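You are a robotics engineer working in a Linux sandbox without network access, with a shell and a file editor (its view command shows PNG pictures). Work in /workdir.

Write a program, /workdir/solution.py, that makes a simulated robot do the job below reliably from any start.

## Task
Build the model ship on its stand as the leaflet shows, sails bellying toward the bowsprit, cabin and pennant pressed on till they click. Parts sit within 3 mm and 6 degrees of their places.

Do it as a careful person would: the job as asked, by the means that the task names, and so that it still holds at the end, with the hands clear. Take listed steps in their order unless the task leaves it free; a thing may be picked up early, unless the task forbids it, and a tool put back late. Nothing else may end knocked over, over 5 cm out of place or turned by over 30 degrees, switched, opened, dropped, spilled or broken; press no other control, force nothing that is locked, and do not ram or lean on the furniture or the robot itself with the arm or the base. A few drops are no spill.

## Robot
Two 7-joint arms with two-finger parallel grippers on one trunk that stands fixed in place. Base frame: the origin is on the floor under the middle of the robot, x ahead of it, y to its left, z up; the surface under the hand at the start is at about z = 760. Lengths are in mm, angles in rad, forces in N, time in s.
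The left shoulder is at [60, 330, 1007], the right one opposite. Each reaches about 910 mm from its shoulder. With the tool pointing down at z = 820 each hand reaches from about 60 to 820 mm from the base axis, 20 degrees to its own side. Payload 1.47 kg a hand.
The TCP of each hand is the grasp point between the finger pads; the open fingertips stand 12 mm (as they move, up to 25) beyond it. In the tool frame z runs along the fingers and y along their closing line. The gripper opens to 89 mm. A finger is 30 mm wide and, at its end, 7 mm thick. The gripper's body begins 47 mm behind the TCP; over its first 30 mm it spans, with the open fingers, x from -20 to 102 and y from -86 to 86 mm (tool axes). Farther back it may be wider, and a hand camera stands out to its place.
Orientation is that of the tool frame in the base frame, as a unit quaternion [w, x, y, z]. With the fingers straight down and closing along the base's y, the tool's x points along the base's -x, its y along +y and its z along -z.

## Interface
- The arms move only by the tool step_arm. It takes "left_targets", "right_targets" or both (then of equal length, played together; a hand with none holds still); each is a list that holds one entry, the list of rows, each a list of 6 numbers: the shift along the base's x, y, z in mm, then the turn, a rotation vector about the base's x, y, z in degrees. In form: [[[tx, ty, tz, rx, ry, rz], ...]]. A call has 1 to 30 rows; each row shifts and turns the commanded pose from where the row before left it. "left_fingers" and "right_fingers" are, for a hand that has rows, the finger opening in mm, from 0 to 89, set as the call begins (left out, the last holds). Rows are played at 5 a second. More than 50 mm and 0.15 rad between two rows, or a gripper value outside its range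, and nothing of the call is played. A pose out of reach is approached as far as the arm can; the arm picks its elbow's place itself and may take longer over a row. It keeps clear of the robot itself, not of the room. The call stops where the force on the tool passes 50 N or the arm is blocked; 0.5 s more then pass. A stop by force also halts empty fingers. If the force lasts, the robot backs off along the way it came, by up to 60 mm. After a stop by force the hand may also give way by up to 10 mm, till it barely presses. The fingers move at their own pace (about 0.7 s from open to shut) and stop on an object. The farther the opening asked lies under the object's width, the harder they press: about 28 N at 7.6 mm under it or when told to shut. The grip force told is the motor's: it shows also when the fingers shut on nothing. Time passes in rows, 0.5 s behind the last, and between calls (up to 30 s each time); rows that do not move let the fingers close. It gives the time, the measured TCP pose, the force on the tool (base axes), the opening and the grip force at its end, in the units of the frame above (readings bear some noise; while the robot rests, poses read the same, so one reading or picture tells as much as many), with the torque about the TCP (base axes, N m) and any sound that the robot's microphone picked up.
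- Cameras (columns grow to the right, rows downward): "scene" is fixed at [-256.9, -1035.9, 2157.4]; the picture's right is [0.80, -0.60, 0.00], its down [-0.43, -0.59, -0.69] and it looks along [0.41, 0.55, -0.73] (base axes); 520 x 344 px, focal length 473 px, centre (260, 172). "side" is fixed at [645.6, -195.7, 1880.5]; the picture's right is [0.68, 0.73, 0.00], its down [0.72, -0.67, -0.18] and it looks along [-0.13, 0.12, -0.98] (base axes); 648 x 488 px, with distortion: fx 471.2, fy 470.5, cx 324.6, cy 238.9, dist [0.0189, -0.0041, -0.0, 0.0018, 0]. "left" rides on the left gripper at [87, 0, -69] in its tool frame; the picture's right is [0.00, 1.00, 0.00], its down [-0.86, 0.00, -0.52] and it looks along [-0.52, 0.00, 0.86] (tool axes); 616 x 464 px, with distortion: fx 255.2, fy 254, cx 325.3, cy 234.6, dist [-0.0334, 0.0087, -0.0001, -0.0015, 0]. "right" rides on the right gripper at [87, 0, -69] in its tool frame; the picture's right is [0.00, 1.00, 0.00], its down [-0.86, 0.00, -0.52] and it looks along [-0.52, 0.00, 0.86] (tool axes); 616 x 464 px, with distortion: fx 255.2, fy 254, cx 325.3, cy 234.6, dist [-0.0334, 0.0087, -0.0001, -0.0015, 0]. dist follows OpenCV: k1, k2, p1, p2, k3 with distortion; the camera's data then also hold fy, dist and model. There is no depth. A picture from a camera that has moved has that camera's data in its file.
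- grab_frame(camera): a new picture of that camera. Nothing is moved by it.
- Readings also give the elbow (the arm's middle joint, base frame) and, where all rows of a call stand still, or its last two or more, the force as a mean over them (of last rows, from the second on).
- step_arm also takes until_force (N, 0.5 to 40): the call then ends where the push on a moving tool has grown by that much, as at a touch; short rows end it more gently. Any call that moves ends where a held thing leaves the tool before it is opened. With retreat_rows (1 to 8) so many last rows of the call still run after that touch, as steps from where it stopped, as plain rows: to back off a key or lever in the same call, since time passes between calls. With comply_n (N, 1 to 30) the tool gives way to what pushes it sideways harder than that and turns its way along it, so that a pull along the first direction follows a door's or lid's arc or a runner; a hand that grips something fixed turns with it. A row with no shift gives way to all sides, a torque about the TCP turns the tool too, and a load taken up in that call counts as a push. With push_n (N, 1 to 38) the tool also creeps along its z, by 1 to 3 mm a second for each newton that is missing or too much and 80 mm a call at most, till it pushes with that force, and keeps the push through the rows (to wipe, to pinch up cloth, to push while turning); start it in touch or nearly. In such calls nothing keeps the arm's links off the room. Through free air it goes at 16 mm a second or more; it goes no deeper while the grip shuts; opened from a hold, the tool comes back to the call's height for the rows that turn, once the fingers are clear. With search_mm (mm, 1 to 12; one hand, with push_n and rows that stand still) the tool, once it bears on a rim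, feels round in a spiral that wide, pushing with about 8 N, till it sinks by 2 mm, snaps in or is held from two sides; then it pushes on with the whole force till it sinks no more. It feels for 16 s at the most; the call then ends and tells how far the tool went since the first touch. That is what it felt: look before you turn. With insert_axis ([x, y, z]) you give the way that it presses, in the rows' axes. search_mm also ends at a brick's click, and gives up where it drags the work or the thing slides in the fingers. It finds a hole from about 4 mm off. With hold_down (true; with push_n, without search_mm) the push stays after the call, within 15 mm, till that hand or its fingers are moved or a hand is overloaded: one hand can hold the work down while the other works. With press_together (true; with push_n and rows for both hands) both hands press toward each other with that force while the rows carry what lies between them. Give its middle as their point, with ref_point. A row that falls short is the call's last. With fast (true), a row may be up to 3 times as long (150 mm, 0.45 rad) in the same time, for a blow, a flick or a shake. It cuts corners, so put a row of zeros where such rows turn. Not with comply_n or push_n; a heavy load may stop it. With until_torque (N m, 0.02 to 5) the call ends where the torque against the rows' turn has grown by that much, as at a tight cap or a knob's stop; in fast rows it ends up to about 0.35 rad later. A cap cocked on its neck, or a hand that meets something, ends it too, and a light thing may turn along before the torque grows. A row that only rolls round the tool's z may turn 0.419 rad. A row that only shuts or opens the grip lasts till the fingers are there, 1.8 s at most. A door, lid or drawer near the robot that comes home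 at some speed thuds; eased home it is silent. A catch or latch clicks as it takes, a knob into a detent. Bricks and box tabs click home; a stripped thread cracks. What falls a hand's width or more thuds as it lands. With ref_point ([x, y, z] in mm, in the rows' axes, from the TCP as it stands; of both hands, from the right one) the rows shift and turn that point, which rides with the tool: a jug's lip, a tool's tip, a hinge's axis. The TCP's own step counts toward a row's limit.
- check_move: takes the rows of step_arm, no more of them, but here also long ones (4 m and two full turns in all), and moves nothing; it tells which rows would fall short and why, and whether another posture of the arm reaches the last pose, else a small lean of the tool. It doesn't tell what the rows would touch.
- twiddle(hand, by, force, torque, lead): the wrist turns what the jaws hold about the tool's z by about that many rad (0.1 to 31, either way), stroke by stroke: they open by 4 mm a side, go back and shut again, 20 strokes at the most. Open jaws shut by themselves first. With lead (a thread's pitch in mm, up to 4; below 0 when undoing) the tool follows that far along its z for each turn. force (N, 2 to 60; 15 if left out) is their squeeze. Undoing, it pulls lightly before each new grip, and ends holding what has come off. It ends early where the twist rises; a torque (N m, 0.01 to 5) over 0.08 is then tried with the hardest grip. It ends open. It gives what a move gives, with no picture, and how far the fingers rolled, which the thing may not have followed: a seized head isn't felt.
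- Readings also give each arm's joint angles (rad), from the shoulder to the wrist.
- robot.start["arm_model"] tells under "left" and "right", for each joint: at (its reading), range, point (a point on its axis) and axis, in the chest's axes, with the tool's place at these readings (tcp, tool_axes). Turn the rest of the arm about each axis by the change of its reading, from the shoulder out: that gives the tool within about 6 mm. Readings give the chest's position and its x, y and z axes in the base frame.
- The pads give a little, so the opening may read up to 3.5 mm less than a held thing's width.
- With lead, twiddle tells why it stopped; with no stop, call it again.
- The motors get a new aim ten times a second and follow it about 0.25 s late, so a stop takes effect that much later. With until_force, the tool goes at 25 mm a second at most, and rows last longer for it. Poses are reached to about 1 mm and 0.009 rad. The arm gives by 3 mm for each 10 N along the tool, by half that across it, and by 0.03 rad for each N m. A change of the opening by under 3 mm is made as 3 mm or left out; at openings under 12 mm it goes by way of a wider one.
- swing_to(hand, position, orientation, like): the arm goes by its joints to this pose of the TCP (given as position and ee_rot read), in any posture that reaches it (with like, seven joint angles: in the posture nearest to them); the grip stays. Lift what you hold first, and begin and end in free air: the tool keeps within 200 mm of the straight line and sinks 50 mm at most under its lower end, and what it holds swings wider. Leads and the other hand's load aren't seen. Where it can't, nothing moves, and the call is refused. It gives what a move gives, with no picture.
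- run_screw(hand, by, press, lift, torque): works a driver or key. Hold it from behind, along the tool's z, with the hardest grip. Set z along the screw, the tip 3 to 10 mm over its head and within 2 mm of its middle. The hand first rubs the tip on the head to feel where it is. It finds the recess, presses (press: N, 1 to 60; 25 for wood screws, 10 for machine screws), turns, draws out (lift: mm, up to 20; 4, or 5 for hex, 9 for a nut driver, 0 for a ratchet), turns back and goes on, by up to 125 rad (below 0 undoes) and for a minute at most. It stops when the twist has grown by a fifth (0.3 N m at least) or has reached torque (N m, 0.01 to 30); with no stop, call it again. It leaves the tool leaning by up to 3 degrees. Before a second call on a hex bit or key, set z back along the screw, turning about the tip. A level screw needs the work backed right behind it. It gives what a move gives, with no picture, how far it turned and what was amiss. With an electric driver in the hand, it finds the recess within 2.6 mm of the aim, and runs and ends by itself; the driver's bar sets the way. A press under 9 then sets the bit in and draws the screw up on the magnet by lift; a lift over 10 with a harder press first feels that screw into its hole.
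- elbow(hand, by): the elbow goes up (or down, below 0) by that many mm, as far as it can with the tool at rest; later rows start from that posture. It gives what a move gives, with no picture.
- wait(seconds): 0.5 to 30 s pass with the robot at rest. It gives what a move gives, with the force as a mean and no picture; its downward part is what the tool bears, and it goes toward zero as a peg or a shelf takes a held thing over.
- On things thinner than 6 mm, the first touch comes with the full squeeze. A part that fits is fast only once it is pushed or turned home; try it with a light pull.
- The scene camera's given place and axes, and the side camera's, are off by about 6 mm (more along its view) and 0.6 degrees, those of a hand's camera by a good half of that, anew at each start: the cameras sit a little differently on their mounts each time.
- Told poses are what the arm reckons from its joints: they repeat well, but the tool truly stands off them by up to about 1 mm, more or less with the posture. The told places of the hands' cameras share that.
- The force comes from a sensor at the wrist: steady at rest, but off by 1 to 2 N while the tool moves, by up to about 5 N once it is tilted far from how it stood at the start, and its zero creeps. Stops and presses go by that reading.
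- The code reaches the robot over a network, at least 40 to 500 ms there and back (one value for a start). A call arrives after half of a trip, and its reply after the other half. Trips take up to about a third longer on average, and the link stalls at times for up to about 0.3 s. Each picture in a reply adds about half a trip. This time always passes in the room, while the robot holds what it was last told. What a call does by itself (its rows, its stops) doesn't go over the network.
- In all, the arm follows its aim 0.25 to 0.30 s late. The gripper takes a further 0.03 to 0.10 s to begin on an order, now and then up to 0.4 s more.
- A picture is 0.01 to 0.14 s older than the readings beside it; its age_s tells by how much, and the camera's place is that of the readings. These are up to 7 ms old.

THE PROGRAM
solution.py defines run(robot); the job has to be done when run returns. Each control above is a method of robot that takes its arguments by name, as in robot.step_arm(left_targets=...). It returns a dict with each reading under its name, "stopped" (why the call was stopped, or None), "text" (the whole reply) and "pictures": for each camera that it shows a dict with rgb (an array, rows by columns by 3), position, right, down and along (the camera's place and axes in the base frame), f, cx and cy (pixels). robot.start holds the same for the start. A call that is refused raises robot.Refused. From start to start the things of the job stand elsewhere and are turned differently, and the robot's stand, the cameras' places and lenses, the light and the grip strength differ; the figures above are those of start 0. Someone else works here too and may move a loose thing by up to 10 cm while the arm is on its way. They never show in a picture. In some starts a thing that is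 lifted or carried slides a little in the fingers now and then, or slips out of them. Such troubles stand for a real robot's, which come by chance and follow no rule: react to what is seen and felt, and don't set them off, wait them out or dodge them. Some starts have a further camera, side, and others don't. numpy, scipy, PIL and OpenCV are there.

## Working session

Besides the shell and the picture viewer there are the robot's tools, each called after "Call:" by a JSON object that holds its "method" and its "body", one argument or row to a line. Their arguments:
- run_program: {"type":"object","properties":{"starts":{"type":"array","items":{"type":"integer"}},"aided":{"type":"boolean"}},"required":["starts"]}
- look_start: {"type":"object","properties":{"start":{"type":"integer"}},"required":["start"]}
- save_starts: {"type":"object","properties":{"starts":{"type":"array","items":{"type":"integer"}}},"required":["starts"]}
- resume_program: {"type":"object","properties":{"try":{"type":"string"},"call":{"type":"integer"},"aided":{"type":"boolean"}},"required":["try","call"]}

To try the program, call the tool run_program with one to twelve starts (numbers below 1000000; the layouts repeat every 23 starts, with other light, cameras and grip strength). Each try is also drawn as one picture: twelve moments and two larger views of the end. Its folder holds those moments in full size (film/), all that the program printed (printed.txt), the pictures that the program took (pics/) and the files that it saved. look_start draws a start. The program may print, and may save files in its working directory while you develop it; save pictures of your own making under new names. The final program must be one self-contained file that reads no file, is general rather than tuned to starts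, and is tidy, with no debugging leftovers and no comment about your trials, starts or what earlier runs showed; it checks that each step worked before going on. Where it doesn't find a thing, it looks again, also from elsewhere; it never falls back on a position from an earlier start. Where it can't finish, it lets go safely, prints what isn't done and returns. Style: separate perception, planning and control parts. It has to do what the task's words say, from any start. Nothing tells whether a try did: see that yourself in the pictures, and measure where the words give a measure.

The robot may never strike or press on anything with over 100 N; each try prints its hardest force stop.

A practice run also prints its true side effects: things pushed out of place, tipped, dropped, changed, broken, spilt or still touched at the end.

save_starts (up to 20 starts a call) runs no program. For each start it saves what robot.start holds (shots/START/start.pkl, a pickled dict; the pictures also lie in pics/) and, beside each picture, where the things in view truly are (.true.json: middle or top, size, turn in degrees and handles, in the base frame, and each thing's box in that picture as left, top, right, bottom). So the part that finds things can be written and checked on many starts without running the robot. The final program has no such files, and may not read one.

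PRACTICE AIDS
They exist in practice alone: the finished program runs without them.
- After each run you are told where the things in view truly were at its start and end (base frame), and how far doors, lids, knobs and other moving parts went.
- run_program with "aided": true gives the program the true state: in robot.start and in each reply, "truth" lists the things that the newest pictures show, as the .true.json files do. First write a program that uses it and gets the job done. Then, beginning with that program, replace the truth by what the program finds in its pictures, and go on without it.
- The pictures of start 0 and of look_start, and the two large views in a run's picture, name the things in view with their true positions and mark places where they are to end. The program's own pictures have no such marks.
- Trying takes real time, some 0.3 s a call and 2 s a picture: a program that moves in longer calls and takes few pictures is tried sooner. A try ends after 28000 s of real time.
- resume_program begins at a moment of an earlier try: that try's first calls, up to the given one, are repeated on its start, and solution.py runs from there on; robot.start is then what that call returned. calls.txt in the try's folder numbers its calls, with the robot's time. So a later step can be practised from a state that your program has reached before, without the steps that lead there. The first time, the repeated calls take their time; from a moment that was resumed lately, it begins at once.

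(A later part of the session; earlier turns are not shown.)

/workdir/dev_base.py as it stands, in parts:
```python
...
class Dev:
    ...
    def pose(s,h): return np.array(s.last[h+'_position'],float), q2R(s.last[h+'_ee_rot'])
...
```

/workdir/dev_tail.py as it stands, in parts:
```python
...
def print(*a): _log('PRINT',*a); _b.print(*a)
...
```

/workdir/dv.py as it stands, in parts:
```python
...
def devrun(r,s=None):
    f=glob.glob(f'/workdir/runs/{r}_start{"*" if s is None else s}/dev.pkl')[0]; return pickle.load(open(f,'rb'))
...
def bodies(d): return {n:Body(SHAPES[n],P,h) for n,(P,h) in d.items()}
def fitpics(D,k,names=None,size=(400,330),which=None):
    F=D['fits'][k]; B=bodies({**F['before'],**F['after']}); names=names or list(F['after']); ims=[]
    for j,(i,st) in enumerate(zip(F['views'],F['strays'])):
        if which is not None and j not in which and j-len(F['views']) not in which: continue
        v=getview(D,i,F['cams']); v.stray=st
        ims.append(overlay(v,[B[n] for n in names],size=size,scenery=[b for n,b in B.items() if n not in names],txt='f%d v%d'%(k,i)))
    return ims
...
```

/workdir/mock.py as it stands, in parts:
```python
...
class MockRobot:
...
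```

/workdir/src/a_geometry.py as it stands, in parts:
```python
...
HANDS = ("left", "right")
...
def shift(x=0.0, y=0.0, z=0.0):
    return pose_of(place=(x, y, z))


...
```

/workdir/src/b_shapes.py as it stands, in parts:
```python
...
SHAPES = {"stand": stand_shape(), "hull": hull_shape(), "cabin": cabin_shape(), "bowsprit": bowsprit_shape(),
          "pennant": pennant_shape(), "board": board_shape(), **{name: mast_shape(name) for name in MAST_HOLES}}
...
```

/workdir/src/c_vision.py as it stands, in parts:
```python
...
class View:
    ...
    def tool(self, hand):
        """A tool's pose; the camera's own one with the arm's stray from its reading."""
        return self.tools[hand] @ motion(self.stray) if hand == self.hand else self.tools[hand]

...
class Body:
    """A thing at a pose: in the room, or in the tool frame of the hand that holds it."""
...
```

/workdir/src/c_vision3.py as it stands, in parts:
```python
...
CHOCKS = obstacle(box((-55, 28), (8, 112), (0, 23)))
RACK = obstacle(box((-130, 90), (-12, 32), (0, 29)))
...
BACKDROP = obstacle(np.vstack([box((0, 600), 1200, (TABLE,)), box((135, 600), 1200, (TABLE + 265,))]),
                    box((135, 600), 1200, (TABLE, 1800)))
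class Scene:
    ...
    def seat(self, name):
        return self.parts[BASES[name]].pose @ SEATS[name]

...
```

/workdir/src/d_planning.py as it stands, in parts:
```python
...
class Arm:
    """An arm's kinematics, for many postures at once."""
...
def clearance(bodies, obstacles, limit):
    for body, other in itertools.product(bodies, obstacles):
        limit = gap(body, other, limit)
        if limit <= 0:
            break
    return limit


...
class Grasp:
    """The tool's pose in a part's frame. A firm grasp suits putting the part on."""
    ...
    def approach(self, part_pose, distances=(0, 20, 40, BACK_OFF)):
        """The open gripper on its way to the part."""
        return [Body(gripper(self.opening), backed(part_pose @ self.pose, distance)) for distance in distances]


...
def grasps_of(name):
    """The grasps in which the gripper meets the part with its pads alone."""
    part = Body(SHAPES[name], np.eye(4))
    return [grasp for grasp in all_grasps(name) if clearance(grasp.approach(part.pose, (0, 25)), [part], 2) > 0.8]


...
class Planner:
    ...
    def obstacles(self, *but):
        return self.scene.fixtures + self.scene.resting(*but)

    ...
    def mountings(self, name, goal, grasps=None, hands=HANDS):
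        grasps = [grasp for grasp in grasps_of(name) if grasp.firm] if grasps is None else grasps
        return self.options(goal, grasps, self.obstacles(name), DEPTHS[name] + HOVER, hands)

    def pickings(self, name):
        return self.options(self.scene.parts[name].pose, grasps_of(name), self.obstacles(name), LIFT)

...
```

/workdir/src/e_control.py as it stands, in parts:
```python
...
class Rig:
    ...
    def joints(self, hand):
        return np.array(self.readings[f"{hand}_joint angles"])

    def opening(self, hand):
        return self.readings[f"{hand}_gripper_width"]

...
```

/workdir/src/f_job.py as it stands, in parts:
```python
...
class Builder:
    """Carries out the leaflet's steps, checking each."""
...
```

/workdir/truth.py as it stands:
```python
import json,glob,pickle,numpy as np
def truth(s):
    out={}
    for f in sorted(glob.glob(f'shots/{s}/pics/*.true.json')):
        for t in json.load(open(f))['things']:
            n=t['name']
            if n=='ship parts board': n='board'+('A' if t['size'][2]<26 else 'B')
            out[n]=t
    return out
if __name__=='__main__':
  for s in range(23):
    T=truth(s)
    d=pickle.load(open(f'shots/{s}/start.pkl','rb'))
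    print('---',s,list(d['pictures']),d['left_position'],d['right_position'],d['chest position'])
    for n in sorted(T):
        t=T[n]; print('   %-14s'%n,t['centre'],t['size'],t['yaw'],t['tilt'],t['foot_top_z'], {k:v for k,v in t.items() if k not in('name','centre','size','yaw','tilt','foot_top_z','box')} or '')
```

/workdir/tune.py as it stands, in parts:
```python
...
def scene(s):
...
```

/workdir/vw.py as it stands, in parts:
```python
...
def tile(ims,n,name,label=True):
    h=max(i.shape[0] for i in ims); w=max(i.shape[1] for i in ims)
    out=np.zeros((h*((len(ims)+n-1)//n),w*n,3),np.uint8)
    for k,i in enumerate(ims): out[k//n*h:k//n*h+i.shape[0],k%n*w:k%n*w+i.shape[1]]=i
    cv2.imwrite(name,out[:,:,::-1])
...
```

View /workdir/runs/013_start7/film.png

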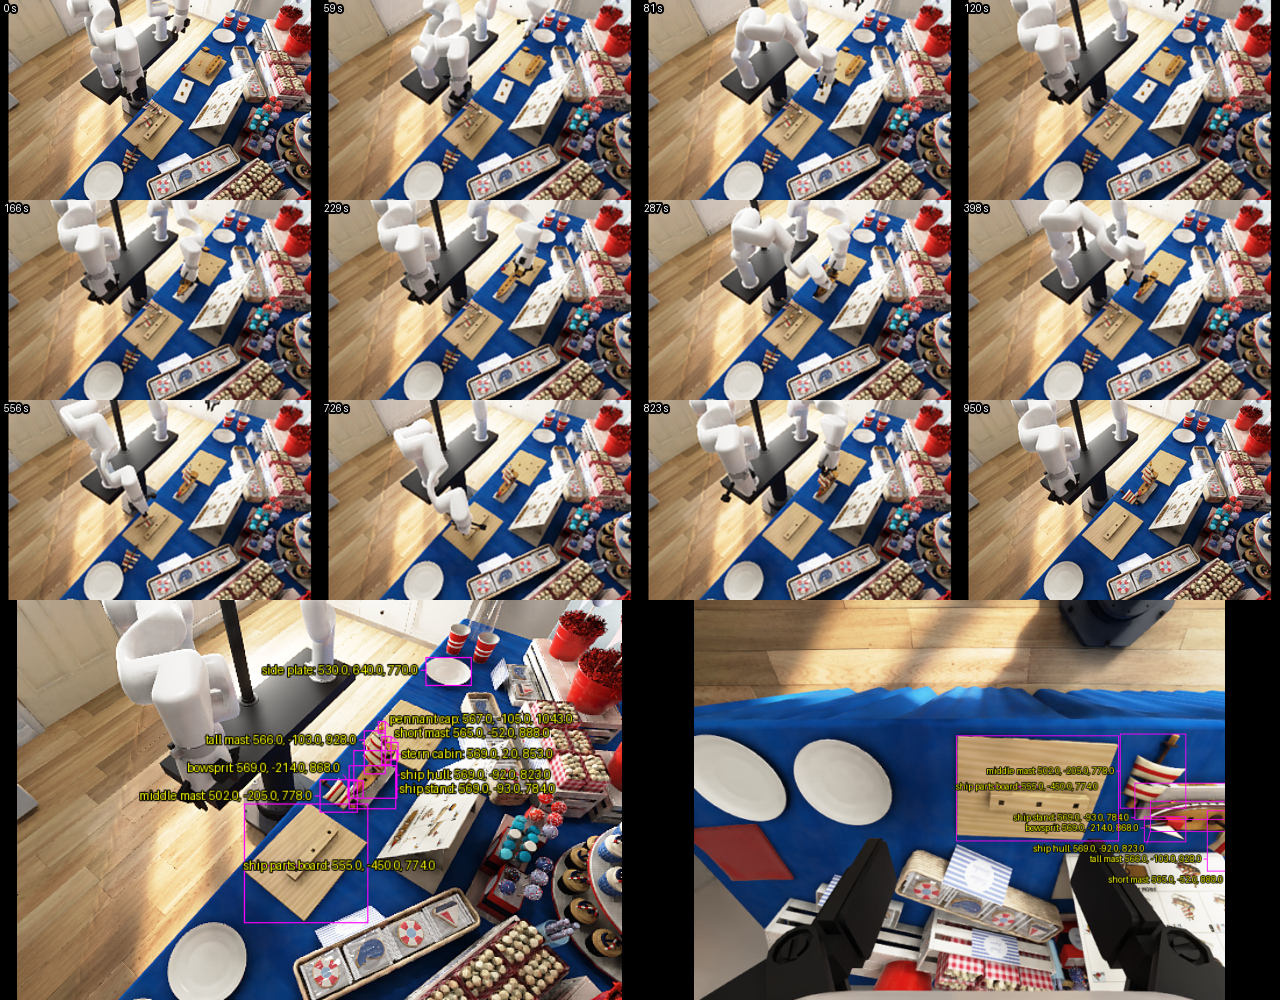

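```bash
cd /workdir && grep -n "PUT_ON middle" runs/013_start7/log.txt; awk '/PUT_ON middle/,/BRING pennant/' runs/013_start7/log.txt | cut -c1-330; echo ....; awk '/PUT_ON pennant/,0' runs/013_start7/log.txt | cut -c1-330; echo; tail -32 runs/013_start3/log.txt | cut -c1-200 | head -16
```

```text
403:460   779 PUT_ON middle mast <left w16 at[ -5.  -0. 156.] z[ 0.3  0.  -1. ] y[ 0. -1. -0.] c0.7>
460   779 PUT_ON middle mast <left w16 at[ -5.  -0. 156.] z[ 0.3  0.  -1. ] y[ 0. -1. -0.] c0.7>
461   782   . swing L [ 564.4 -237.9 1000. ] F [-0.2 -0.1  0.2] w 16.0     
462   784   . swing L [ 590.1 -188.7 1064.9] F [-0.1  0.   0.1] w 16.0     
463   786   . swing L [ 548.2 -148.2 1061.6] F [0.2 0.  0.3] w 16.0     
464   788   . step_ L [ 567.3 -137.5 1041. ] F [ 0.1 -0.2  0.5] w 16.0     
465   790   . step_ L [ 532.9 -137.3 1040.8] F [ 0.  -0.2  0.3] w 16.0     
468   794   . step_ L [ 567.7 -137.5 1040.5] F [-0.1 -0.2  0. ] w 16.0     
470   795   FIT 36 v [90, 91] middle mast q0.70 [ 0.1 -0.5 -0.3  0.2 -0.1  0.3] hull q0.48 [ 0.1 -5.3  0.6 -0.  -0.  -0.5]
471   797   . step_ L [ 567.1 -142.3 1020.7] F [-0.2 -0.2  0.4] w 16.0     
473   799   FIT 37 v [90, 92] middle mast q0.70 [ 0.  -0.   0.1  0.   0.   0. ] hull q0.52 [ 0.1 -0.9  0.3 -0.  -0.  -0.2]
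474   801   . step_ L [ 567.  -143.7 1018.2] F [-0.1 -0.2  0.3] w 16.0     
475   804   . step_ L [ 567.3 -142.9 1013. ] F [-0.1 -0.3  1.1] w 16.0 {'until_force': 4.0}  11 (left hand): TOUCH; the commanded pose now lies on t  
475   804   PRINT middle mast short 16.6
478   823   . step_ L [ 564.9 -143.4 1010.8] F [ 0.5 -0.6  7.2] w 16.0 {'push_n': 8.0, 'search_mm': 3.0, 'insert_axis': [0, 0, -1]} {'the left tool went since the first touch': [-2.5, -0.2, -1.8]}   0.13, 0.0]
right_gripper_width: 20.7
right_gripper_force: 0.1
right_joint angles: [-0.457, -0.22, -0.119, 1.834, -0.026, 1.524, 1.0]
right_elbow: [46.0, -329.9, 1303.9]
left joints allow a turn about the tool's z of: [2.269, -4.189]
the left tool went since the first touch: [-2.5, -0.2, -1.8]
chest position: [-0.1, 0.0, 1007.0]
chest axes: [[1.0, 0.0, 0.0001], [0.0, 1.0, 0.0], [-0.0001, 0.0, 1.0]]
481   826   . step_ L [ 564.8 -143.3 1010.8] F [ 0.3 -0.4  7.2] w 16.0     
481   826   RELEASE middle mast
482   828     . step_ L [ 564.6 -143.3 1010.8] F [ 0.  -0.1  0.5] w 27.7 {'left_fingers': 28.0} {'heard': 'thud'}   
483   830     . step_ L [ 563.8 -124.8 1066. ] F [-0.3 -0.2  0.2] w 27.7     
484   831     . step_ L [ 564.4 -127.7 1073.7] F [ 0.  -0.1  0.4] w 27.7     
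485   833   . step_ L [ 564.2 -127.7 1074.3] F [-0.1 -0.3  0.3] w 88.5 {'left_fingers': 89.0}    
486   834   . step_ L [ 524.  -127.1 1072.8] F [-0.4 -0.1  0.3] w 88.5     
489   838   . step_ L [ 564.  -127.2 1074. ] F [ 0.  -0.1  0.4] w 88.5     
491   839   FIT 38 v [95, 96] middle mast q0.07 [-0.1 -0.2  0.1 -1.  -0.3 -0.3] hull q0.51 [-1.8 -0.1  0.   0.  -0.   1.8]
491   839   PRINT middle mast sits [-1.1 -1.3 14.6 -1.3 -1.  -2.3]
491   839 BRING pennant [ 566. -100. 1025.] h-89
....
514   877 PUT_ON pennant <right w15 at[-1.  0. 27.] z[ 0. -0. -1.] y[-0.5 -0.9 -0. ] c0.5>
515   880   . swing R [561.4  86.1 984.8] F [ 0.9  0.  -0.6] w 14.8     
516   883   . swing R [ 566.6  -99.3 1090. ] F [1.4 0.  0. ] w 14.8     
517   884   . step_ R [ 536.   -82.7 1088.9] F [ 1.3 -0.1 -0.5] w 14.8     
520   888   . step_ R [ 597.5 -115.9 1089.7] F [ 1.1  0.2 -0.2] w 14.4     
523   891   . step_ R [ 566.3  -99.6 1089.6] F [ 1.   0.  -0.3] w 14.4     
525   892   FIT 41 v [101, 102, 103] pennant q0.22 [-0.9  0.1  0.6 -0.3 -4.4  0.3] tall mast q0.82 [ 0.9  4.3 -0.8 -0.2  0.5 -1.1]
526   894   . step_ R [ 569.5  -93.4 1070. ] F [ 1.5 -0.4 -0.4] w 14.4     
528   896   FIT 42 v [101, 102, 104] pennant q0.24 [ 0.1 -0.  -0.1 -0.  -0.6  0.6] tall mast q0.81 [-0.1  0.2 -0.   0.   0.  -0.1]
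529   898   . step_ R [ 570.4  -92.  1065.5] F [ 1.3  0.4 -0.3] w 14.4     
530   901   . step_ R [ 570.5  -92.  1058.2] F [ 1.2 -0.2 -0.3] w 14.4 {'until_force': 4.0}  14 (right hand): TOUCH; the commanded pose now lies on   
530   901   PRINT pennant short 6.7
533   921   . step_ R [ 567.6  -91.8 1048.9] F [1.3 0.  7.8] w 14.4 {'push_n': 8.0, 'search_mm': 3.0, 'insert_axis': [0, 0, -1]} {'the right tool went since the first touch': [-2.4, 0.3, -0.4]}   .11, 0.0]
right_gripper_width: 14.4
right_gripper_force: 28.1
right_joint angles: [0.49, 0.379, -0.028, 1.299, -0.061, 1.55, 2.566]
right_elbow: [198.9, -257.0, 1260.0]
right joints allow a turn about the tool's z of: [0.524, -5.76]
the right tool went since the first touch: [-2.4, 0.3, -0.4]
chest position: [-0.1, 0.0, 1007.0]
chest axes: [[1.0, 0.0, 0.0001], [0.0, 1.0, 0.0], [-0.0001, 0.0, 1.0]]
536   924   . step_ R [ 567.3  -91.8 1048.9] F [1.7 0.4 9. ] w 14.4     
537   926   . step_ R [ 567.8  -92.2 1048.8] F [ 1.6  0.5 10.3] w 14.4     
538   927   . step_ R [ 567.7  -91.3 1048.2] F [ 1.5  0.3 10.3] w 14.4  {'heard': 'snap'}   
538   927   PRINT click True
539   928   . step_ R [ 567.7  -91.4 1048.2] F [1.4 0.3 7.5] w 14.4     
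539   928   RELEASE pennant
540   930     . step_ R [ 567.7  -91.5 1048.2] F [ 1.2  0.  -0.9] w 26.5 {'right_fingers': 26.8}    
541   932     . step_ R [ 568.6  -85.3 1106.4] F [ 1.   0.3 -0.7] w 26.5     
542   933     . step_ R [ 570.8  -84.9 1113.5] F [ 1.2  0.  -0.7] w 26.5     
543   935   . step_ R [ 570.7  -84.9 1113.1] F [ 1.2  0.1 -0.8] w 88.9 {'right_fingers': 89.0}    
544   936   . step_ R [ 534.4  -66.3 1113.1] F [ 0.8 -0.1 -0.8] w 88.9     
547   940   . step_ R [ 605.3 -103.6 1114.8] F [ 0.3  0.  -0.1] w 88.9     
550   943   . step_ R [ 570.3  -84.9 1113.3] F [ 1.4  0.5 -0.5] w 88.9     
552   944   FIT 43 v [107, 108, 109] pennant q0.60 [ 1.6 -1.5  2.9  0.1  0.1 -5.7] tall mast q0.80 [-0.6 -0.9  0.4 -0.1  0.   5.5]
552   944   PRINT pennant sits [  0.1   0.2  -0.9   0.6  -0.3 -10.1]
552   944 PARK left
552   944 PARK right
553   947   . swing R [ 553.2 -369.  1133.6] F [ 0.9 -0.1 -0.3] w 88.9     
554   950   . swing R [ 400.5 -559.2 1120.5] F [ 0.8  0.  -0.4] w 88.9     
554   950 cpu 82

185   282     PARK right
186   283       . swing R [ 568.  -294.5 1015.5] F [ 0.6  0.4 -0.2] w 0.0     
187   285       . swing R [ 399.1 -561.1 1120. ] F [-0.1 -0.6 -0.3] w 0.0     
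188   286     . step_ L [499.7 152.4 959.1] F [ 0.   0.  -0.2] w 0.0     
189   287   . step_ L [499.7 152.2 959.6] F [-0.1  0.1  0. ] w 88.8 {'left_fingers': 89.0}    
190   289   . step_ L [540.3 151.7 959.9] F [ 0.1 -0.3  0. ] w 88.8     
193   292   . step_ L [459.6 152.3 960.1] F [0. 0. 0.] w 88.8     
196   295   . step_ L [500.  152.3 959.7] F [-0.2  0.   0.1] w 88.8     
198   296   FIT 12 v [37, 38, 39] cabin q0.61 [-0.1  1.   0.5 -0.6  0.1  0.4] hull q0.67 [-0.1  1.3  0.3  0.3  0.  -0.2]
198   296   PRINT cabin sits [ 0.5 -0.1  0.2 -0.7 -0.1  0.4]
198   296 BRING bowsprit [497. -33. 841.] h-90
198   296   PICKINGS bowsprit (0.3s)
198   296   DIRECT bowsprit   (0.2s)
198   296   HANDOVER bowsprit [497. -33. 841.] h-90  (0.2s)
198   296 Traceback (most recent call last):
  File "solution.py", line 1920, in run
```

```bash
cd /workdir && export OMP_NUM_THREADS=1 && python3 - <<'E'
from dv import *
D=devrun('013',7)
ims=fitpics(D,37,['hull','middle mast'],size=(520,400))+fitpics(D,42,['pennant','tall mast'],size=(520,400),which=[0,2])
tile(ims,2,'v/a.png')
E
grep -n "FIT\|PRINT\|IDENT" runs/013_start7/log.txt | cut -c1-170
```

```text
11: 25    35   IDENT stand v [0, 1, 2, 3, 4, 5, 6, 7] q0.87 (array([558.2, -97.7, 785.1]), -79, 0)
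12: 25    35   IDENT hull v [0, 1, 2, 3, 4, 5, 6, 7] q0.82 (array([624.2, 208.8, 795.6]), -90, 0)
13: 25    35   IDENT tall mast v [0, 1, 2, 3, 4, 5, 6, 7] q0.87 (array([ 457.2, -335.2,  777.2]), 59, 78)
14: 25    35   IDENT middle mast v [0, 1, 2, 3, 4, 5, 6, 7] q0.80 (array([ 562.6, -663.8,  770.4]), 24, 92)
15: 25    35   IDENT short mast v [0, 1, 2, 3, 4, 5, 6, 7] q0.82 (array([ 491.3, -453.8,  777.1]), 143, 85)
16: 25    35   IDENT cabin v [0, 1, 2, 3, 4, 5, 6, 7] q0.70 (array([485.9, 371.6, 778.9]), -20, 14)
17: 25    35   IDENT bowsprit v [0, 1, 2, 3, 4, 5, 6, 7] q0.67 (array([453.9,  94.7, 801.4]), 67, 0)
18: 25    35   IDENT pennant v [0, 1, 2, 3, 4, 5, 6, 7] q0.48 (array([526.8, 200.8, 789.6]), 84, 4)
34: 41    80     FIT 0 v [8, 9, 10] stand q0.87 [ 1.7 -0.3  0.5 -0.6 -0.4 -0.2]
41: 49    93     FIT 1 v [11] stand q0.70 [-1.2  0.4  0.4  0.3 -0.2 -0.1]
52: 63   115   FIT 2 v [12, 13, 14] stand q0.88 [ 0.2 -1.3  0.3 -0.4 -0.1 -0.1]
66: 77   136     FIT 3 v [15, 16, 17] hull q0.83 [ 0.3 -0.2 -0.3 -0.1  0.4 -0. ]
73: 85   150     FIT 4 v [18] hull q0.77 [ 0.1 -0.6 -0.1  0.2 -0.1  0.1]
79: 95   162   FIT 5 v [19, 20, 21] hull q0.76 [ 0.   0.  -0.  -0.1 -0.   0. ] stand q0.82 [-0.4  0.5 -0.7  0.4  0.1  0. ]
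81: 98   166   FIT 6 v [19, 20, 22] hull q0.76 [-0.  0.  0. -0.  0. -0.] stand q0.80 [-0.   0.  -0.1  0.1  0.1  0. ]
84:100   174   PRINT hull short -0.2
93:115   192   FIT 7 v [24, 25, 26] hull q0.85 [ 0.2 -0.2 -0.2 -0.3  0.3  0. ] stand q0.84 [ 0.1 -0.3  1.1 -0.1  0.   0. ]
94:115   192   PRINT hull sits [ 0.3 -0.2 -1.1 -0.2  0.1 -0.2]
106:127   208     FIT 8 v [27, 28, 29] cabin q0.50 [ 1.6 -0.4  0.3 -0.   0.2  0.2]
113:135   222     FIT 9 v [30] cabin q0.54 [-0.7 -0.7  0.4  0.2 -0.6 -0.6]
120:146   238   FIT 10 v [31, 32, 33] cabin q0.79 [-0.  -0.1  0.3  0.5  0.4  0.3] hull q0.87 [-0.3  2.3  0.6  0.3  0.   0. ]
122:149   241   FIT 11 v [31, 32, 34] cabin q0.79 [ 0.1  0.  -0.  -0.1  0.  -0.1] hull q0.82 [-0.   0.1  0.7 -0.3  0.  -0. ]
125:151   248   PRINT cabin short -0.4
159:182   298     PRINT click True
170:199   322   FIT 12 v [37, 38, 39] cabin q0.73 [ 0.3 -1.8 -0.6 -0.8  0.2  1.3] hull q0.79 [-0.1 -1.6 -0.9  0.  -0.1 -0.5]
171:199   322   PRINT cabin sits [ 0.2 -0.4 -0.2 -0.5  0.3  1.9]
187:215   349     FIT 13 v [40, 41, 42] bowsprit q0.68 [ 2.1  1.1  1.3  0.3 -0.1  0.2]
194:223   363     FIT 14 v [43] bowsprit q0.61 [ 0.2 -0.2  0.3 -0.1  0.5  0.4]
201:234   378   FIT 15 v [44, 45, 46] bowsprit q0.48 [-0.2  0.   0.1  0.  -0.2  0. ] hull q0.73 [ 0.6 -0.7  0.2 -0.1 -0.1  0. ]
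203:237   381   FIT 16 v [44, 45, 47] bowsprit q0.48 [-0. -0.  0.  0. -0. -0.] hull q0.70 [-0.  -0.1  0.  -0.  -0.1  0. ]
206:239   388   PRINT bowsprit short 0.8
215:254   407   FIT 17 v [49, 50, 51] bowsprit q0.61 [-0.4  0.4 -0.6 -0.   0.3  0.1] hull q0.74 [-0.2 -0.5  0.3 -0.1  0.   0.3]
216:254   407   PRINT bowsprit sits [-0.6  0.8 -0.2 -0.1  0.2 -0.1]
231:266   430     FIT 18 v [52, 53] tall mast q0.86 [ 1.4  0.7 -0.9  0.3 -0.3  0.1]
238:274   444     FIT 19 v [54] tall mast q0.84 [ 0.  -0.3  4.3  0.5  3.8 -0.1]
252:290   472     FIT 20 v [55, 56, 57] tall mast q0.79 [ 0.2 -1.2  0.9 -0.7  0.1 -0.2]
260:299   487     FIT 21 v [58] tall mast q0.69 [ 0.9 -0.6 -0.8  0.3  0.2  0.4]
272:314   514   FIT 22 v [59, 60, 61] tall mast q0.70 [-0.3  0.4 -0.2 -0.1 -0.1 -0.8] hull q0.62 [ 0.8  0.7 -0.4  0.1 -0.   0. ]
274:317   518   FIT 23 v [59, 60, 62] tall mast q0.71 [ 0.1 -0.1 -0.2  0.  -0.   0. ] hull q0.66 [-0.   0.1 -0.2  0.1 -0.  -0. ]
277:319   527   PRINT tall mast short 0.9
286:334   545   FIT 24 v [64, 65, 66] tall mast q0.79 [ 0.6 -0.4  0.  -0.  -0.3 -0.3] hull q0.60 [-0.1 -0.1  0.1 -0.  -0.   0. ]
287:334   545   PRINT tall mast sits [ 0.6 -0.2  0.8 -0.1 -0.2 -0.1]
300:344   564     FIT 25 v [67, 68] short mast q0.78 [ 0.9  1.4  0.2  0.3 -0.2 -0.1]
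307:352   578     FIT 26 v [69] short mast q0.76 [-0.1 -0.1  0.  -0.4  0.1 -0.3]
319:366   604     FIT 27 v [70, 71, 72] short mast q0.84 [-0.7 -0.2  0.2 -0.1 -0.4  0. ]
327:375   619     FIT 28 v [73] short mast q0.77 [-0.3 -0.3  0.3  0.2 -0.3  0.2]
340:391   651   FIT 29 v [74, 75, 76] short mast q0.82 [ 0.2  0.  -0.  -0.   0.2  0.2] hull q0.71 [-1.   2.  -0.6  0.1 -0.  -0.1]
342:394   655   FIT 30 v [74, 75, 77] short mast q0.81 [-0.1 -0.   0.   0.  -0.1  0. ] hull q0.71 [ 0.   0.1 -0.   0.1 -0.  -0. ]
345:396   664   PRINT short mast short -0.2
354:411   682   FIT 31 v [79, 80, 81] short mast q0.85 [-0.1  0.4  0.2  0.1  0.1  0.3] hull q0.68 [-0.4 -0.1  0.3  0.1  0.   0.1]
355:411   682   PRINT short mast sits [ 0.2  0.2 -0.4 -0.   0.1  0. ]
371:426   708     FIT 32 v [82, 83, 84] middle mast q0.79 [ 0.6  1.7  0.8  0.2 -0.3 -0.1]
378:434   722     FIT 33 v [85] middle mast q0.80 [-0.3 -0.5 -0.9  0.   0.3  0.1]
392:450   762     FIT 34 v [86, 87, 88] middle mast q0.73 [-1.   0.2  2.9  0.1 -0.7 -0.1]
400:459   777     FIT 35 v [89] middle mast q0.75 [ 1.   0.8  0.1 -0.2  0.3  0.1]
410:470   795   FIT 36 v [90, 91] middle mast q0.70 [ 0.1 -0.5 -0.3  0.2 -0.1  0.3] hull q0.48 [ 0.1 -5.3  0.6 -0.  -0.  -0.5]
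412:473   799   FIT 37 v [90, 92] middle mast q0.70 [ 0.  -0.   0.1  0.   0.   0. ] hull q0.52 [ 0.1 -0.9  0.3 -0.  -0.  -0.2]
415:475   804   PRINT middle mast short 16.6
433:491   839   FIT 38 v [95, 96] middle mast q0.07 [-0.1 -0.2  0.1 -1.  -0.3 -0.3] hull q0.51 [-1.8 -0.1  0.   0.  -0.   1.8]
434:491   839   PRINT middle mast sits [-1.1 -1.3 14.6 -1.3 -1.  -2.3]
449:506   863     FIT 39 v [97, 98, 99] pennant q0.60 [ 1.7  0.5 -0.1  0.4 -0.6 -1.9]
456:514   877     FIT 40 v [100] pennant q0.34 [ 0.6  0.1  1.  -0.6 -1.5  0.2]
463:525   892   FIT 41 v [101, 102, 103] pennant q0.22 [-0.9  0.1  0.6 -0.3 -4.4  0.3] tall mast q0.82 [ 0.9  4.3 -0.8 -0.2  0.5 -1.1]
465:528   896   FIT 42 v [101, 102, 104] pennant q0.24 [ 0.1 -0.  -0.1 -0.  -0.6  0.6] tall mast q0.81 [-0.1  0.2 -0.   0.   0.  -0.1]
468:530   901   PRINT pennant short 6.7
481:538   927   PRINT click True
491:552   944   FIT 43 v [107, 108, 109] pennant q0.60 [ 1.6 -1.5  2.9  0.1  0.1 -5.7] tall mast q0.80 [-0.6 -0.9  0.4 -0.1  0.   5.5]
492:552   944   PRINT pennant sits [  0.1   0.2  -0.9   0.6  -0.3 -10.1]
```

View /workdir/v/a.png

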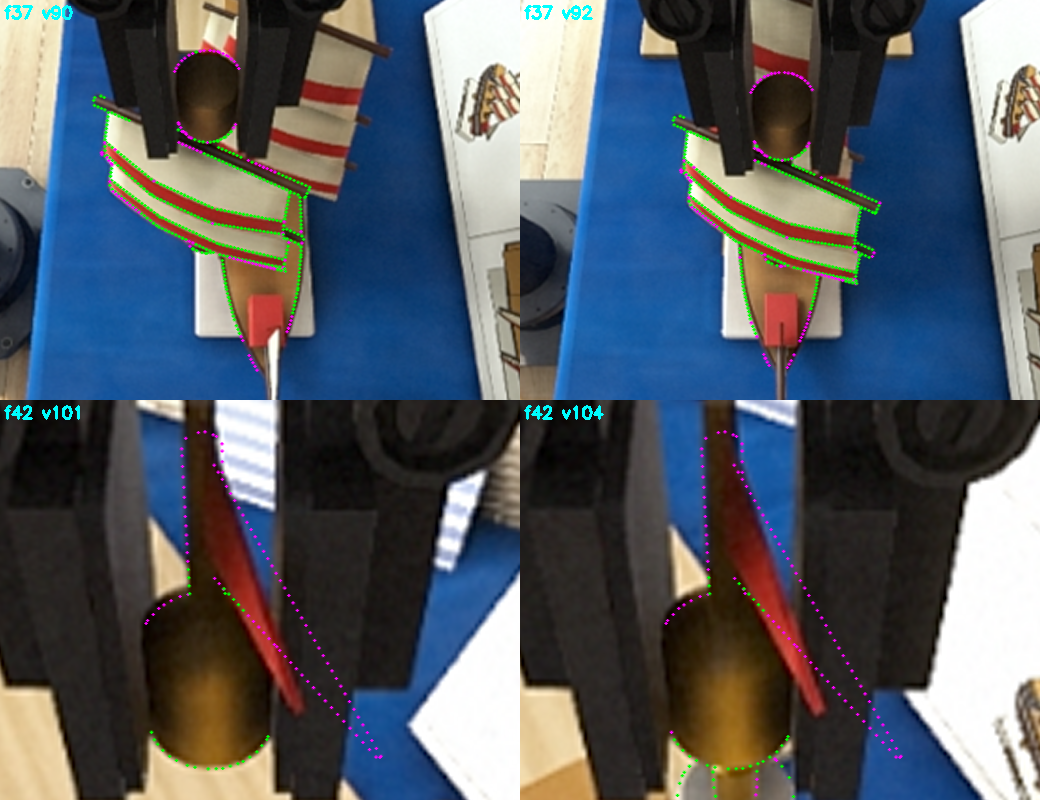

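```bash
cd /workdir && export OMP_NUM_THREADS=1 OPENBLAS_NUM_THREADS=1
cat > rs.py <<'E'
"restores a dev run's state for offline planning"
from dv import *
import mock
def restore(r,s,call=None,D=None):
    D=D or devrun(r,s); k=max(c for c in D['states'] if call is None or c<=call); S=D['states'][k]
    rob=mock.MockRobot(0); rob.start=D['start']; rob.arms={h:Arm(rob.start,h) for h in HANDS}
    b=Builder(rob); b.rig.readings.update(S['readings']); b.rig.aims={h:b.rig.tool(h) for h in HANDS}
    rob.q={h:b.rig.joints(h) for h in HANDS}; rob.w={h:b.rig.opening(h) for h in HANDS}
    sc=b.scene; sc.boards=[Body(SHAPES['board'],P) for P in S['boards']]; sc.back=S['back']; sc.berth=S['berth']; sc.built=list(S['built'])
    sc.fixtures+=sc.boards+[Body(CHOCKS,sc.boards[0].pose),Body(RACK,sc.boards[1].pose),Body(BACKDROP,shift(sc.back))]
    sc.parts.update(bodies(S['parts'])); b.grasps={n:Grasp(**g) for n,g in S['grasps'].items()}; b.planner.failed=list(S['failed'])
    for h,c in S['cams'].items(): cam=b.rig.cameras[h]; cam.error,cam.gain,cam.certainty=c
    print('state',k,S['step']); return b,D
def show(o): return '<%s w%.0f at%s z%s y%s c%.1f>'%(o.hand,o.grasp.width,o.grasp.pose[:3,3].round(),o.grasp.pose[:3,2],o.grasp.pose[:3,1],o.cost)
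E
python3 - <<'E'
from rs import *
b,D=restore('013',3)
P=b.scene.parts['bowsprit'].pose; print(P)
pk=b.planner.pickings('bowsprit'); print(len(pk)); [print(show(o)) for o in pk[:8]]
m=b.planner.mountings('bowsprit',b.scene.seat('bowsprit')); print(len(m)); [print(show(o)) for o in m[:8]]
print(len(grasps_of('bowsprit')), len([g for g in grasps_of('bowsprit') if g.firm]))
for g in grasps_of('bowsprit'):
    if g.firm: print(g.pose[:3,3],g.pose[:3,2],[round(float(clearance(g.approach(P),[o],10)),1) for o in b.planner.obstacles('bowsprit')])
E
grep IDENT runs/013_start3/log.txt | cut -c1-150
```

```text
state 198 bring
[[  0.98  -0.2   -0.09 403.86]
 [  0.21   0.97   0.12 197.38]
 [  0.06  -0.13   0.99 765.28]
 [  0.     0.     0.     1.  ]]
6
<right w4 at[34.  0. 41.] z[ 0.38  0.   -0.92] y[-0. -1. -0.] c5.4>
<right w4 at[34.  0. 41.] z[ 0.38  0.   -0.92] y[0. 1. 0.] c5.4>
<right w4 at[42.  0. 44.] z[ 0.38  0.   -0.92] y[-0. -1. -0.] c5.7>
<right w4 at[42.  0. 44.] z[ 0.38  0.   -0.92] y[0. 1. 0.] c5.7>
<right w4 at[31.  0. 41.] z[ 0.79  0.   -0.61] y[-0. -1. -0.] c6.5>
<right w4 at[26.  0. 35.] z[ 0.79  0.   -0.61] y[-0. -1. -0.] c6.9>
38
<right w18 at[ 1.  0. 28.] z[ 0.  0. -1.] y[-0. -1. -0.] c0.8>
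<right w18 at[ 1.  0. 28.] z[ 0.  0. -1.] y[0. 1. 0.] c0.8>
<left w18 at[ 1.  0. 28.] z[ 0.  0. -1.] y[0. 1. 0.] c0.9>
<left w18 at[ 1.  0. 28.] z[ 0.  0. -1.] y[-0. -1. -0.] c0.9>
<right w18 at[ 6.  0. 28.] z[-0.26  0.   -0.97] y[-0. -1. -0.] c1.3>
<right w18 at[ 6.  0. 28.] z[-0.26  0.   -0.97] y[0. 1. 0.] c1.3>
<left w18 at[ 6.  0. 28.] z[-0.26  0.   -0.97] y[0. 1. 0.] c1.3>
<left w18 at[ 6.  0. 28.] z[-0.26  0.   -0.97] y[-0. -1. -0.] c1.3>
142 26
[ 1.    0.   28.17] [ 0.  0. -1.] [6.0, -3.0, 10.0, 10.0, 10.0, 10.0, 10.0, 10.0, 10.0, 10.0, 10.0, 10.0, 10.0]
[ 1.    0.   28.17] [ 0.  0. -1.] [6.0, -3.0, 10.0, 10.0, 10.0, 10.0, 10.0, 10.0, 10.0, 10.0, 10.0, 10.0, 10.0]
[-3.7   0.   27.55] [ 0.26  0.   -0.97] [2.4, -4.5, 10.0, 10.0, 10.0, 10.0, 10.0, 10.0, 10.0, 10.0, 10.0, 10.0, 10.0]
[ 4.02  0.   29.63] [ 0.26  0.   -0.97] [4.9, -4.1, 10.0, 10.0, 10.0, 10.0, 10.0, 10.0, 10.0, 10.0, 10.0, 10.0, 10.0]
[-3.7   0.   27.55] [ 0.26  0.   -0.97] [2.4, -4.5, 10.0, 10.0, 10.0, 10.0, 10.0, 10.0, 10.0, 10.0, 10.0, 10.0, 10.0]
[ 4.02  0.   29.63] [ 0.26  0.   -0.97] [4.9, -4.1, 10.0, 10.0, 10.0, 10.0, 10.0, 10.0, 10.0, 10.0, 10.0, 10.0, 10.0]
[ 5.7   0.   27.55] [-0.26  0.   -0.97] [4.0, -4.4, 10.0, 10.0, 10.0, 10.0, 10.0, 10.0, 10.0, 10.0, 10.0, 10.0, 10.0]
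[-2.02  0.   29.63] [-0.26  0.   -0.97] [5.6, -3.4, 10.0, 10.0, 10.0, 10.0, 10.0, 10.0, 10.0, 10.0, 10.0, 10.0, 10.0]
[ 5.7   0.   27.55] [-0.26  0.   -0.97] [4.0, -4.4, 10.0, 10.0, 10.0, 10.0, 10.0, 10.0, 10.0, 10.0, 10.0, 10.0, 10.0]
[-2.02  0.   29.63] [-0.26  0.   -0.97] [5.6, -3.4, 10.0, 10.0, 10.0, 10.0, 10.0, 10.0, 10.0, 10.0, 10.0, 10.0, 10.0]
[-8.09  0.   25.74] [ 0.5   0.   -0.87] [-0.5, -4.5, 10.0, 10.0, 10.0, 10.0, 10.0, 10.0, 10.0, 10.0, 10.0, 10.0, 10.0]
[-1.16  0.   29.74] [ 0.5   0.   -0.87] [3.9, -4.3, 10.0, 10.0, 10.0, 10.0, 10.0, 10.0, 10.0, 10.0, 10.0, 10.0, 10.0]
[-8.09  0.   25.74] [ 0.5   0.   -0.87] [-0.5, -4.5, 10.0, 10.0, 10.0, 10.0, 10.0, 10.0, 10.0, 10.0, 10.0, 10.0, 10.0]
[-1.16  0.   29.74] [ 0.5   0.   -0.87] [3.9, -4.3, 10.0, 10.0, 10.0, 10.0, 10.0, 10.0, 10.0, 10.0, 10.0, 10.0, 10.0]
[10.09  0.   25.74] [-0.5   0.   -0.87] [0.8, -4.4, 10.0, 10.0, 10.0, 10.0, 10.0, 2.6, 10.0, 10.0, 10.0, -3.6, 10.0]
[ 3.16  0.   29.74] [-0.5   0.   -0.87] [4.3, -4.3, 10.0, 10.0, 10.0, 10.0, 10.0, 7.5, 10.0, 10.0, 10.0, -3.6, 10.0]
[10.09  0.   25.74] [-0.5   0.   -0.87] [0.8, -4.4, 10.0, 10.0, 10.0, 10.0, 10.0, 0.5, 10.0, 10.0, 10.0, -3.6, 10.0]
[ 3.16  0.   29.74] [-0.5   0.   -0.87] [4.3, -4.3, 10.0, 10.0, 10.0, 10.0, 10.0, 5.5, 10.0, 10.0, 10.0, -3.6, 10.0]
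[-11.85   0.    22.85] [ 0.71  0.   -0.71] [-10.1, -4.4, 10.0, 10.0, 10.0, 10.0, 10.0, 10.0, 10.0, 10.0, 10.0, 10.0, 10.0]
[-6.19  0.   28.51] [ 0.71  0.   -0.71] [-4.2, -4.3, 10.0, 10.0, 10.0, 10.0, 10.0, 10.0, 10.0, 10.0, 10.0, 10.0, 10.0]
[-11.85   0.    22.85] [ 0.71  0.   -0.71] [-2.5, -4.4, 10.0, 10.0, 10.0, 10.0, 10.0, 10.0, 10.0, 10.0, 10.0, 10.0, 10.0]
[-6.19  0.   28.51] [ 0.71  0.   -0.71] [3.4, -4.3, 10.0, 10.0, 10.0, 10.0, 10.0, 10.0, 10.0, 10.0, 10.0, 10.0, 10.0]
[13.85  0.   22.85] [-0.71  0.   -0.71] [-1.7, -4.3, 10.0, 10.0, 10.0, 10.0, 10.0, -12.6, 10.0, 10.0, 10.0, -4.2, 2.3]
[ 8.19  0.   28.51] [-0.71  0.   -0.71] [3.6, -4.4, 10.0, 10.0, 10.0, 10.0, 10.0, -12.6, 10.0, 10.0, 10.0, -4.2, 9.6]
[13.85  0.   22.85] [-0.71  0.   -0.71] [-1.7, -4.3, 10.0, 10.0, 10.0, 10.0, 10.0, -12.6, 10.0, 10.0, 10.0, -4.2, -0.6]
[ 8.19  0.   28.51] [-0.71  0.   -0.71] [3.6, -4.4, 10.0, 10.0, 10.0, 10.0, 10.0, -12.6, 10.0, 10.0, 10.0, -4.2, 7.1]
 25    31   IDENT stand v [0, 1, 2, 3, 4, 5, 6, 7] q0.85 (array([502.6,  78.1, 784.4]), 26, 0)
 25    31   IDENT hull v [0, 1, 2, 3, 4, 5, 6, 7] q0.77 (array([524.5, 359.8, 795.9]), -90, 0)
 25    31   IDENT tall mast v [0, 1, 2, 3, 4, 5, 6, 7] q0.85 (array([ 372.9, -253.6,  780.1]), -68, 99)
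 25    31   IDENT middle mast v [0, 1, 2, 3, 4, 5, 6, 7] q0.83 (array([ 405.1, -345.2,  784.8]), -42, 98)
 25    31   IDENT short mast v [0, 1, 2, 3, 4, 5, 6, 7] q0.83 (array([ 425.5, -143. ,  775.9]), 5, 75)
 25    31   IDENT cabin v [0, 1, 2, 3, 4, 5, 6, 7] q0.50 (array([357.9, 430. , 777.6]), -164, 2)
 25    31   IDENT bowsprit v [0, 1, 2, 3, 4, 5, 6, 7] q0.41 (array([424.6, 207.2, 795.9]), 11, 11)
 25    31   IDENT pennant v [0, 1, 2, 3, 4, 5, 6, 7] q0.40 (array([471.5, 275.7, 788.1]), 88, 1)
```

```bash
cd /workdir && cat data.py truth.py mkscene.py t8.py && export OMP_NUM_THREADS=1 && python3 - <<'E'
from dv import *
D=devrun('013',7)
tile(fitpics(D,39,['pennant'],size=(340,340))+fitpics(D,43,['pennant'],size=(340,340)),3,'v/a.png')
E
```

```text
import pickle,cv2,numpy as np,glob
STARTS=[1,2,4,6,7,11,13,16,17,20]
def data(s,run='010'):
    d=pickle.load(open(f'runs/{run}_start{s}/data.pkl','rb'))
    for p in d['shots']: p['rgb']=cv2.imdecode(p['png'],1)[:,:,::-1].copy()
    return d['shots'],d['truth']
def anydata(s):
    if s==0:
        from vw import load; from truth import truth
        return load('004'),truth(0)
    return data(s)
import json,glob,pickle,numpy as np
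def truth(s):
    out={}
    for f in sorted(glob.glob(f'shots/{s}/pics/*.true.json')):
        for t in json.load(open(f))['things']:
            n=t['name']
            if n=='ship parts board': n='board'+('A' if t['size'][2]<26 else 'B')
            out[n]=t
    return out
if __name__=='__main__':
  for s in range(23):
    T=truth(s)
    d=pickle.load(open(f'shots/{s}/start.pkl','rb'))
    print('---',s,list(d['pictures']),d['left_position'],d['right_position'],d['chest position'])
    for n in sorted(T):
        t=T[n]; print('   %-14s'%n,t['centre'],t['size'],t['yaw'],t['tilt'],t['foot_top_z'], {k:v for k,v in t.items() if k not in('name','centre','size','yaw','tilt','foot_top_z','box')} or '')
"approximate scenes of all layouts from the truth, for the mock"
from lib import *
from truth import truth
import os
for n in range(23):
    T=truth(n); parts={}
    lab=pickle.load(open(f'v/label{n}.pkl','rb'))['poses'] if os.path.exists(f'v/label{n}.pkl') else {}
    for k in ORDER:
        t=T[TN[k]]; A=turn(Y,t['tilt'])@turn(Z,(33 if t['tilt']<87 and 'short' not in k or n%2 else 15) if 'mast' in k else 80 if t['tilt']>45 else 0)
        P=shift(*t['centre'])@turn(Z,t['yaw']-heading(A))@A@shift(*-SHAPES[k].centre)
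        parts[k]=lab[k] if k in lab and (n,k)!=(13,'tall mast') else P
    h=T['ship hull']; A=T.get('boardA',dict(centre=[h['centre'][0]-60,h['centre'][1]-5],yaw=h['yaw'])); B=T.get('boardB',dict(centre=[A['centre'][0],A['centre'][1]-610],yaw=-90))
    pickle.dump(dict(parts=parts,boards=[shift(*b['centre'][:2],TABLE)@turn(Z,b['yaw']) for b in(A,B)],back=max(max(A['centre'][0],B['centre'][0])+170,carry(parts['stand'],SHAPES['stand'].corners)[:,0].max()+20)),open(f'v/scene{n}.pkl','wb'))
from lib import *
from data import *
from multiprocessing import Pool
region=((330,-750),(850,600))
def one(s):
    S,T=data(s); V,C=mkviews(S); L=pickle.load(open(f'v/label{s}.pkl','rb')); out=''
    SV=[v for v,x in zip(V,S) if x['tag']=='survey']
    for h in HANDS:
        vs=[v for v in SV if v.hand==h]; C[h].balance(vs); calibrate_on_fingers(C[h],vs)
    t=time.time(); sc=Scene(); sc.furnish(SV)
    for b,n in zip(sc.boards,('boardA','boardB')):
        if n in T: out+=' %s %s %.1f'%(n,(b.pose[:2,3]-T[n]['centre'][:2]).round(0),heading(b.pose)-T[n]['yaw'])
    out+=' back-A %.0f %.1fs '%(sc.back-sc.boards[0].pose[0,3],time.time()-t); known=[]
    for n in('stand','hull','tall mast','middle mast','short mast','cabin','bowsprit','pennant'):
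        b,q=identify(SV,n,HABITS[n],region,known); known.append(b)
        d,a=gap_between(b.pose@shift(*b.shape.centre),L['poses'][n]@shift(*b.shape.centre))
        out+=' | %s %.2f'%(n[:2],q)+(' BAD %.0f/%.0f'%(d,a) if d>5 or (min(a,180-a) if n=='cabin' else a)>10 else '')
    return str(s)+out+' %.0fs'%(time.time()-t)
if __name__=='__main__':
    for o in Pool(2).map(one,STARTS): print(o)
```

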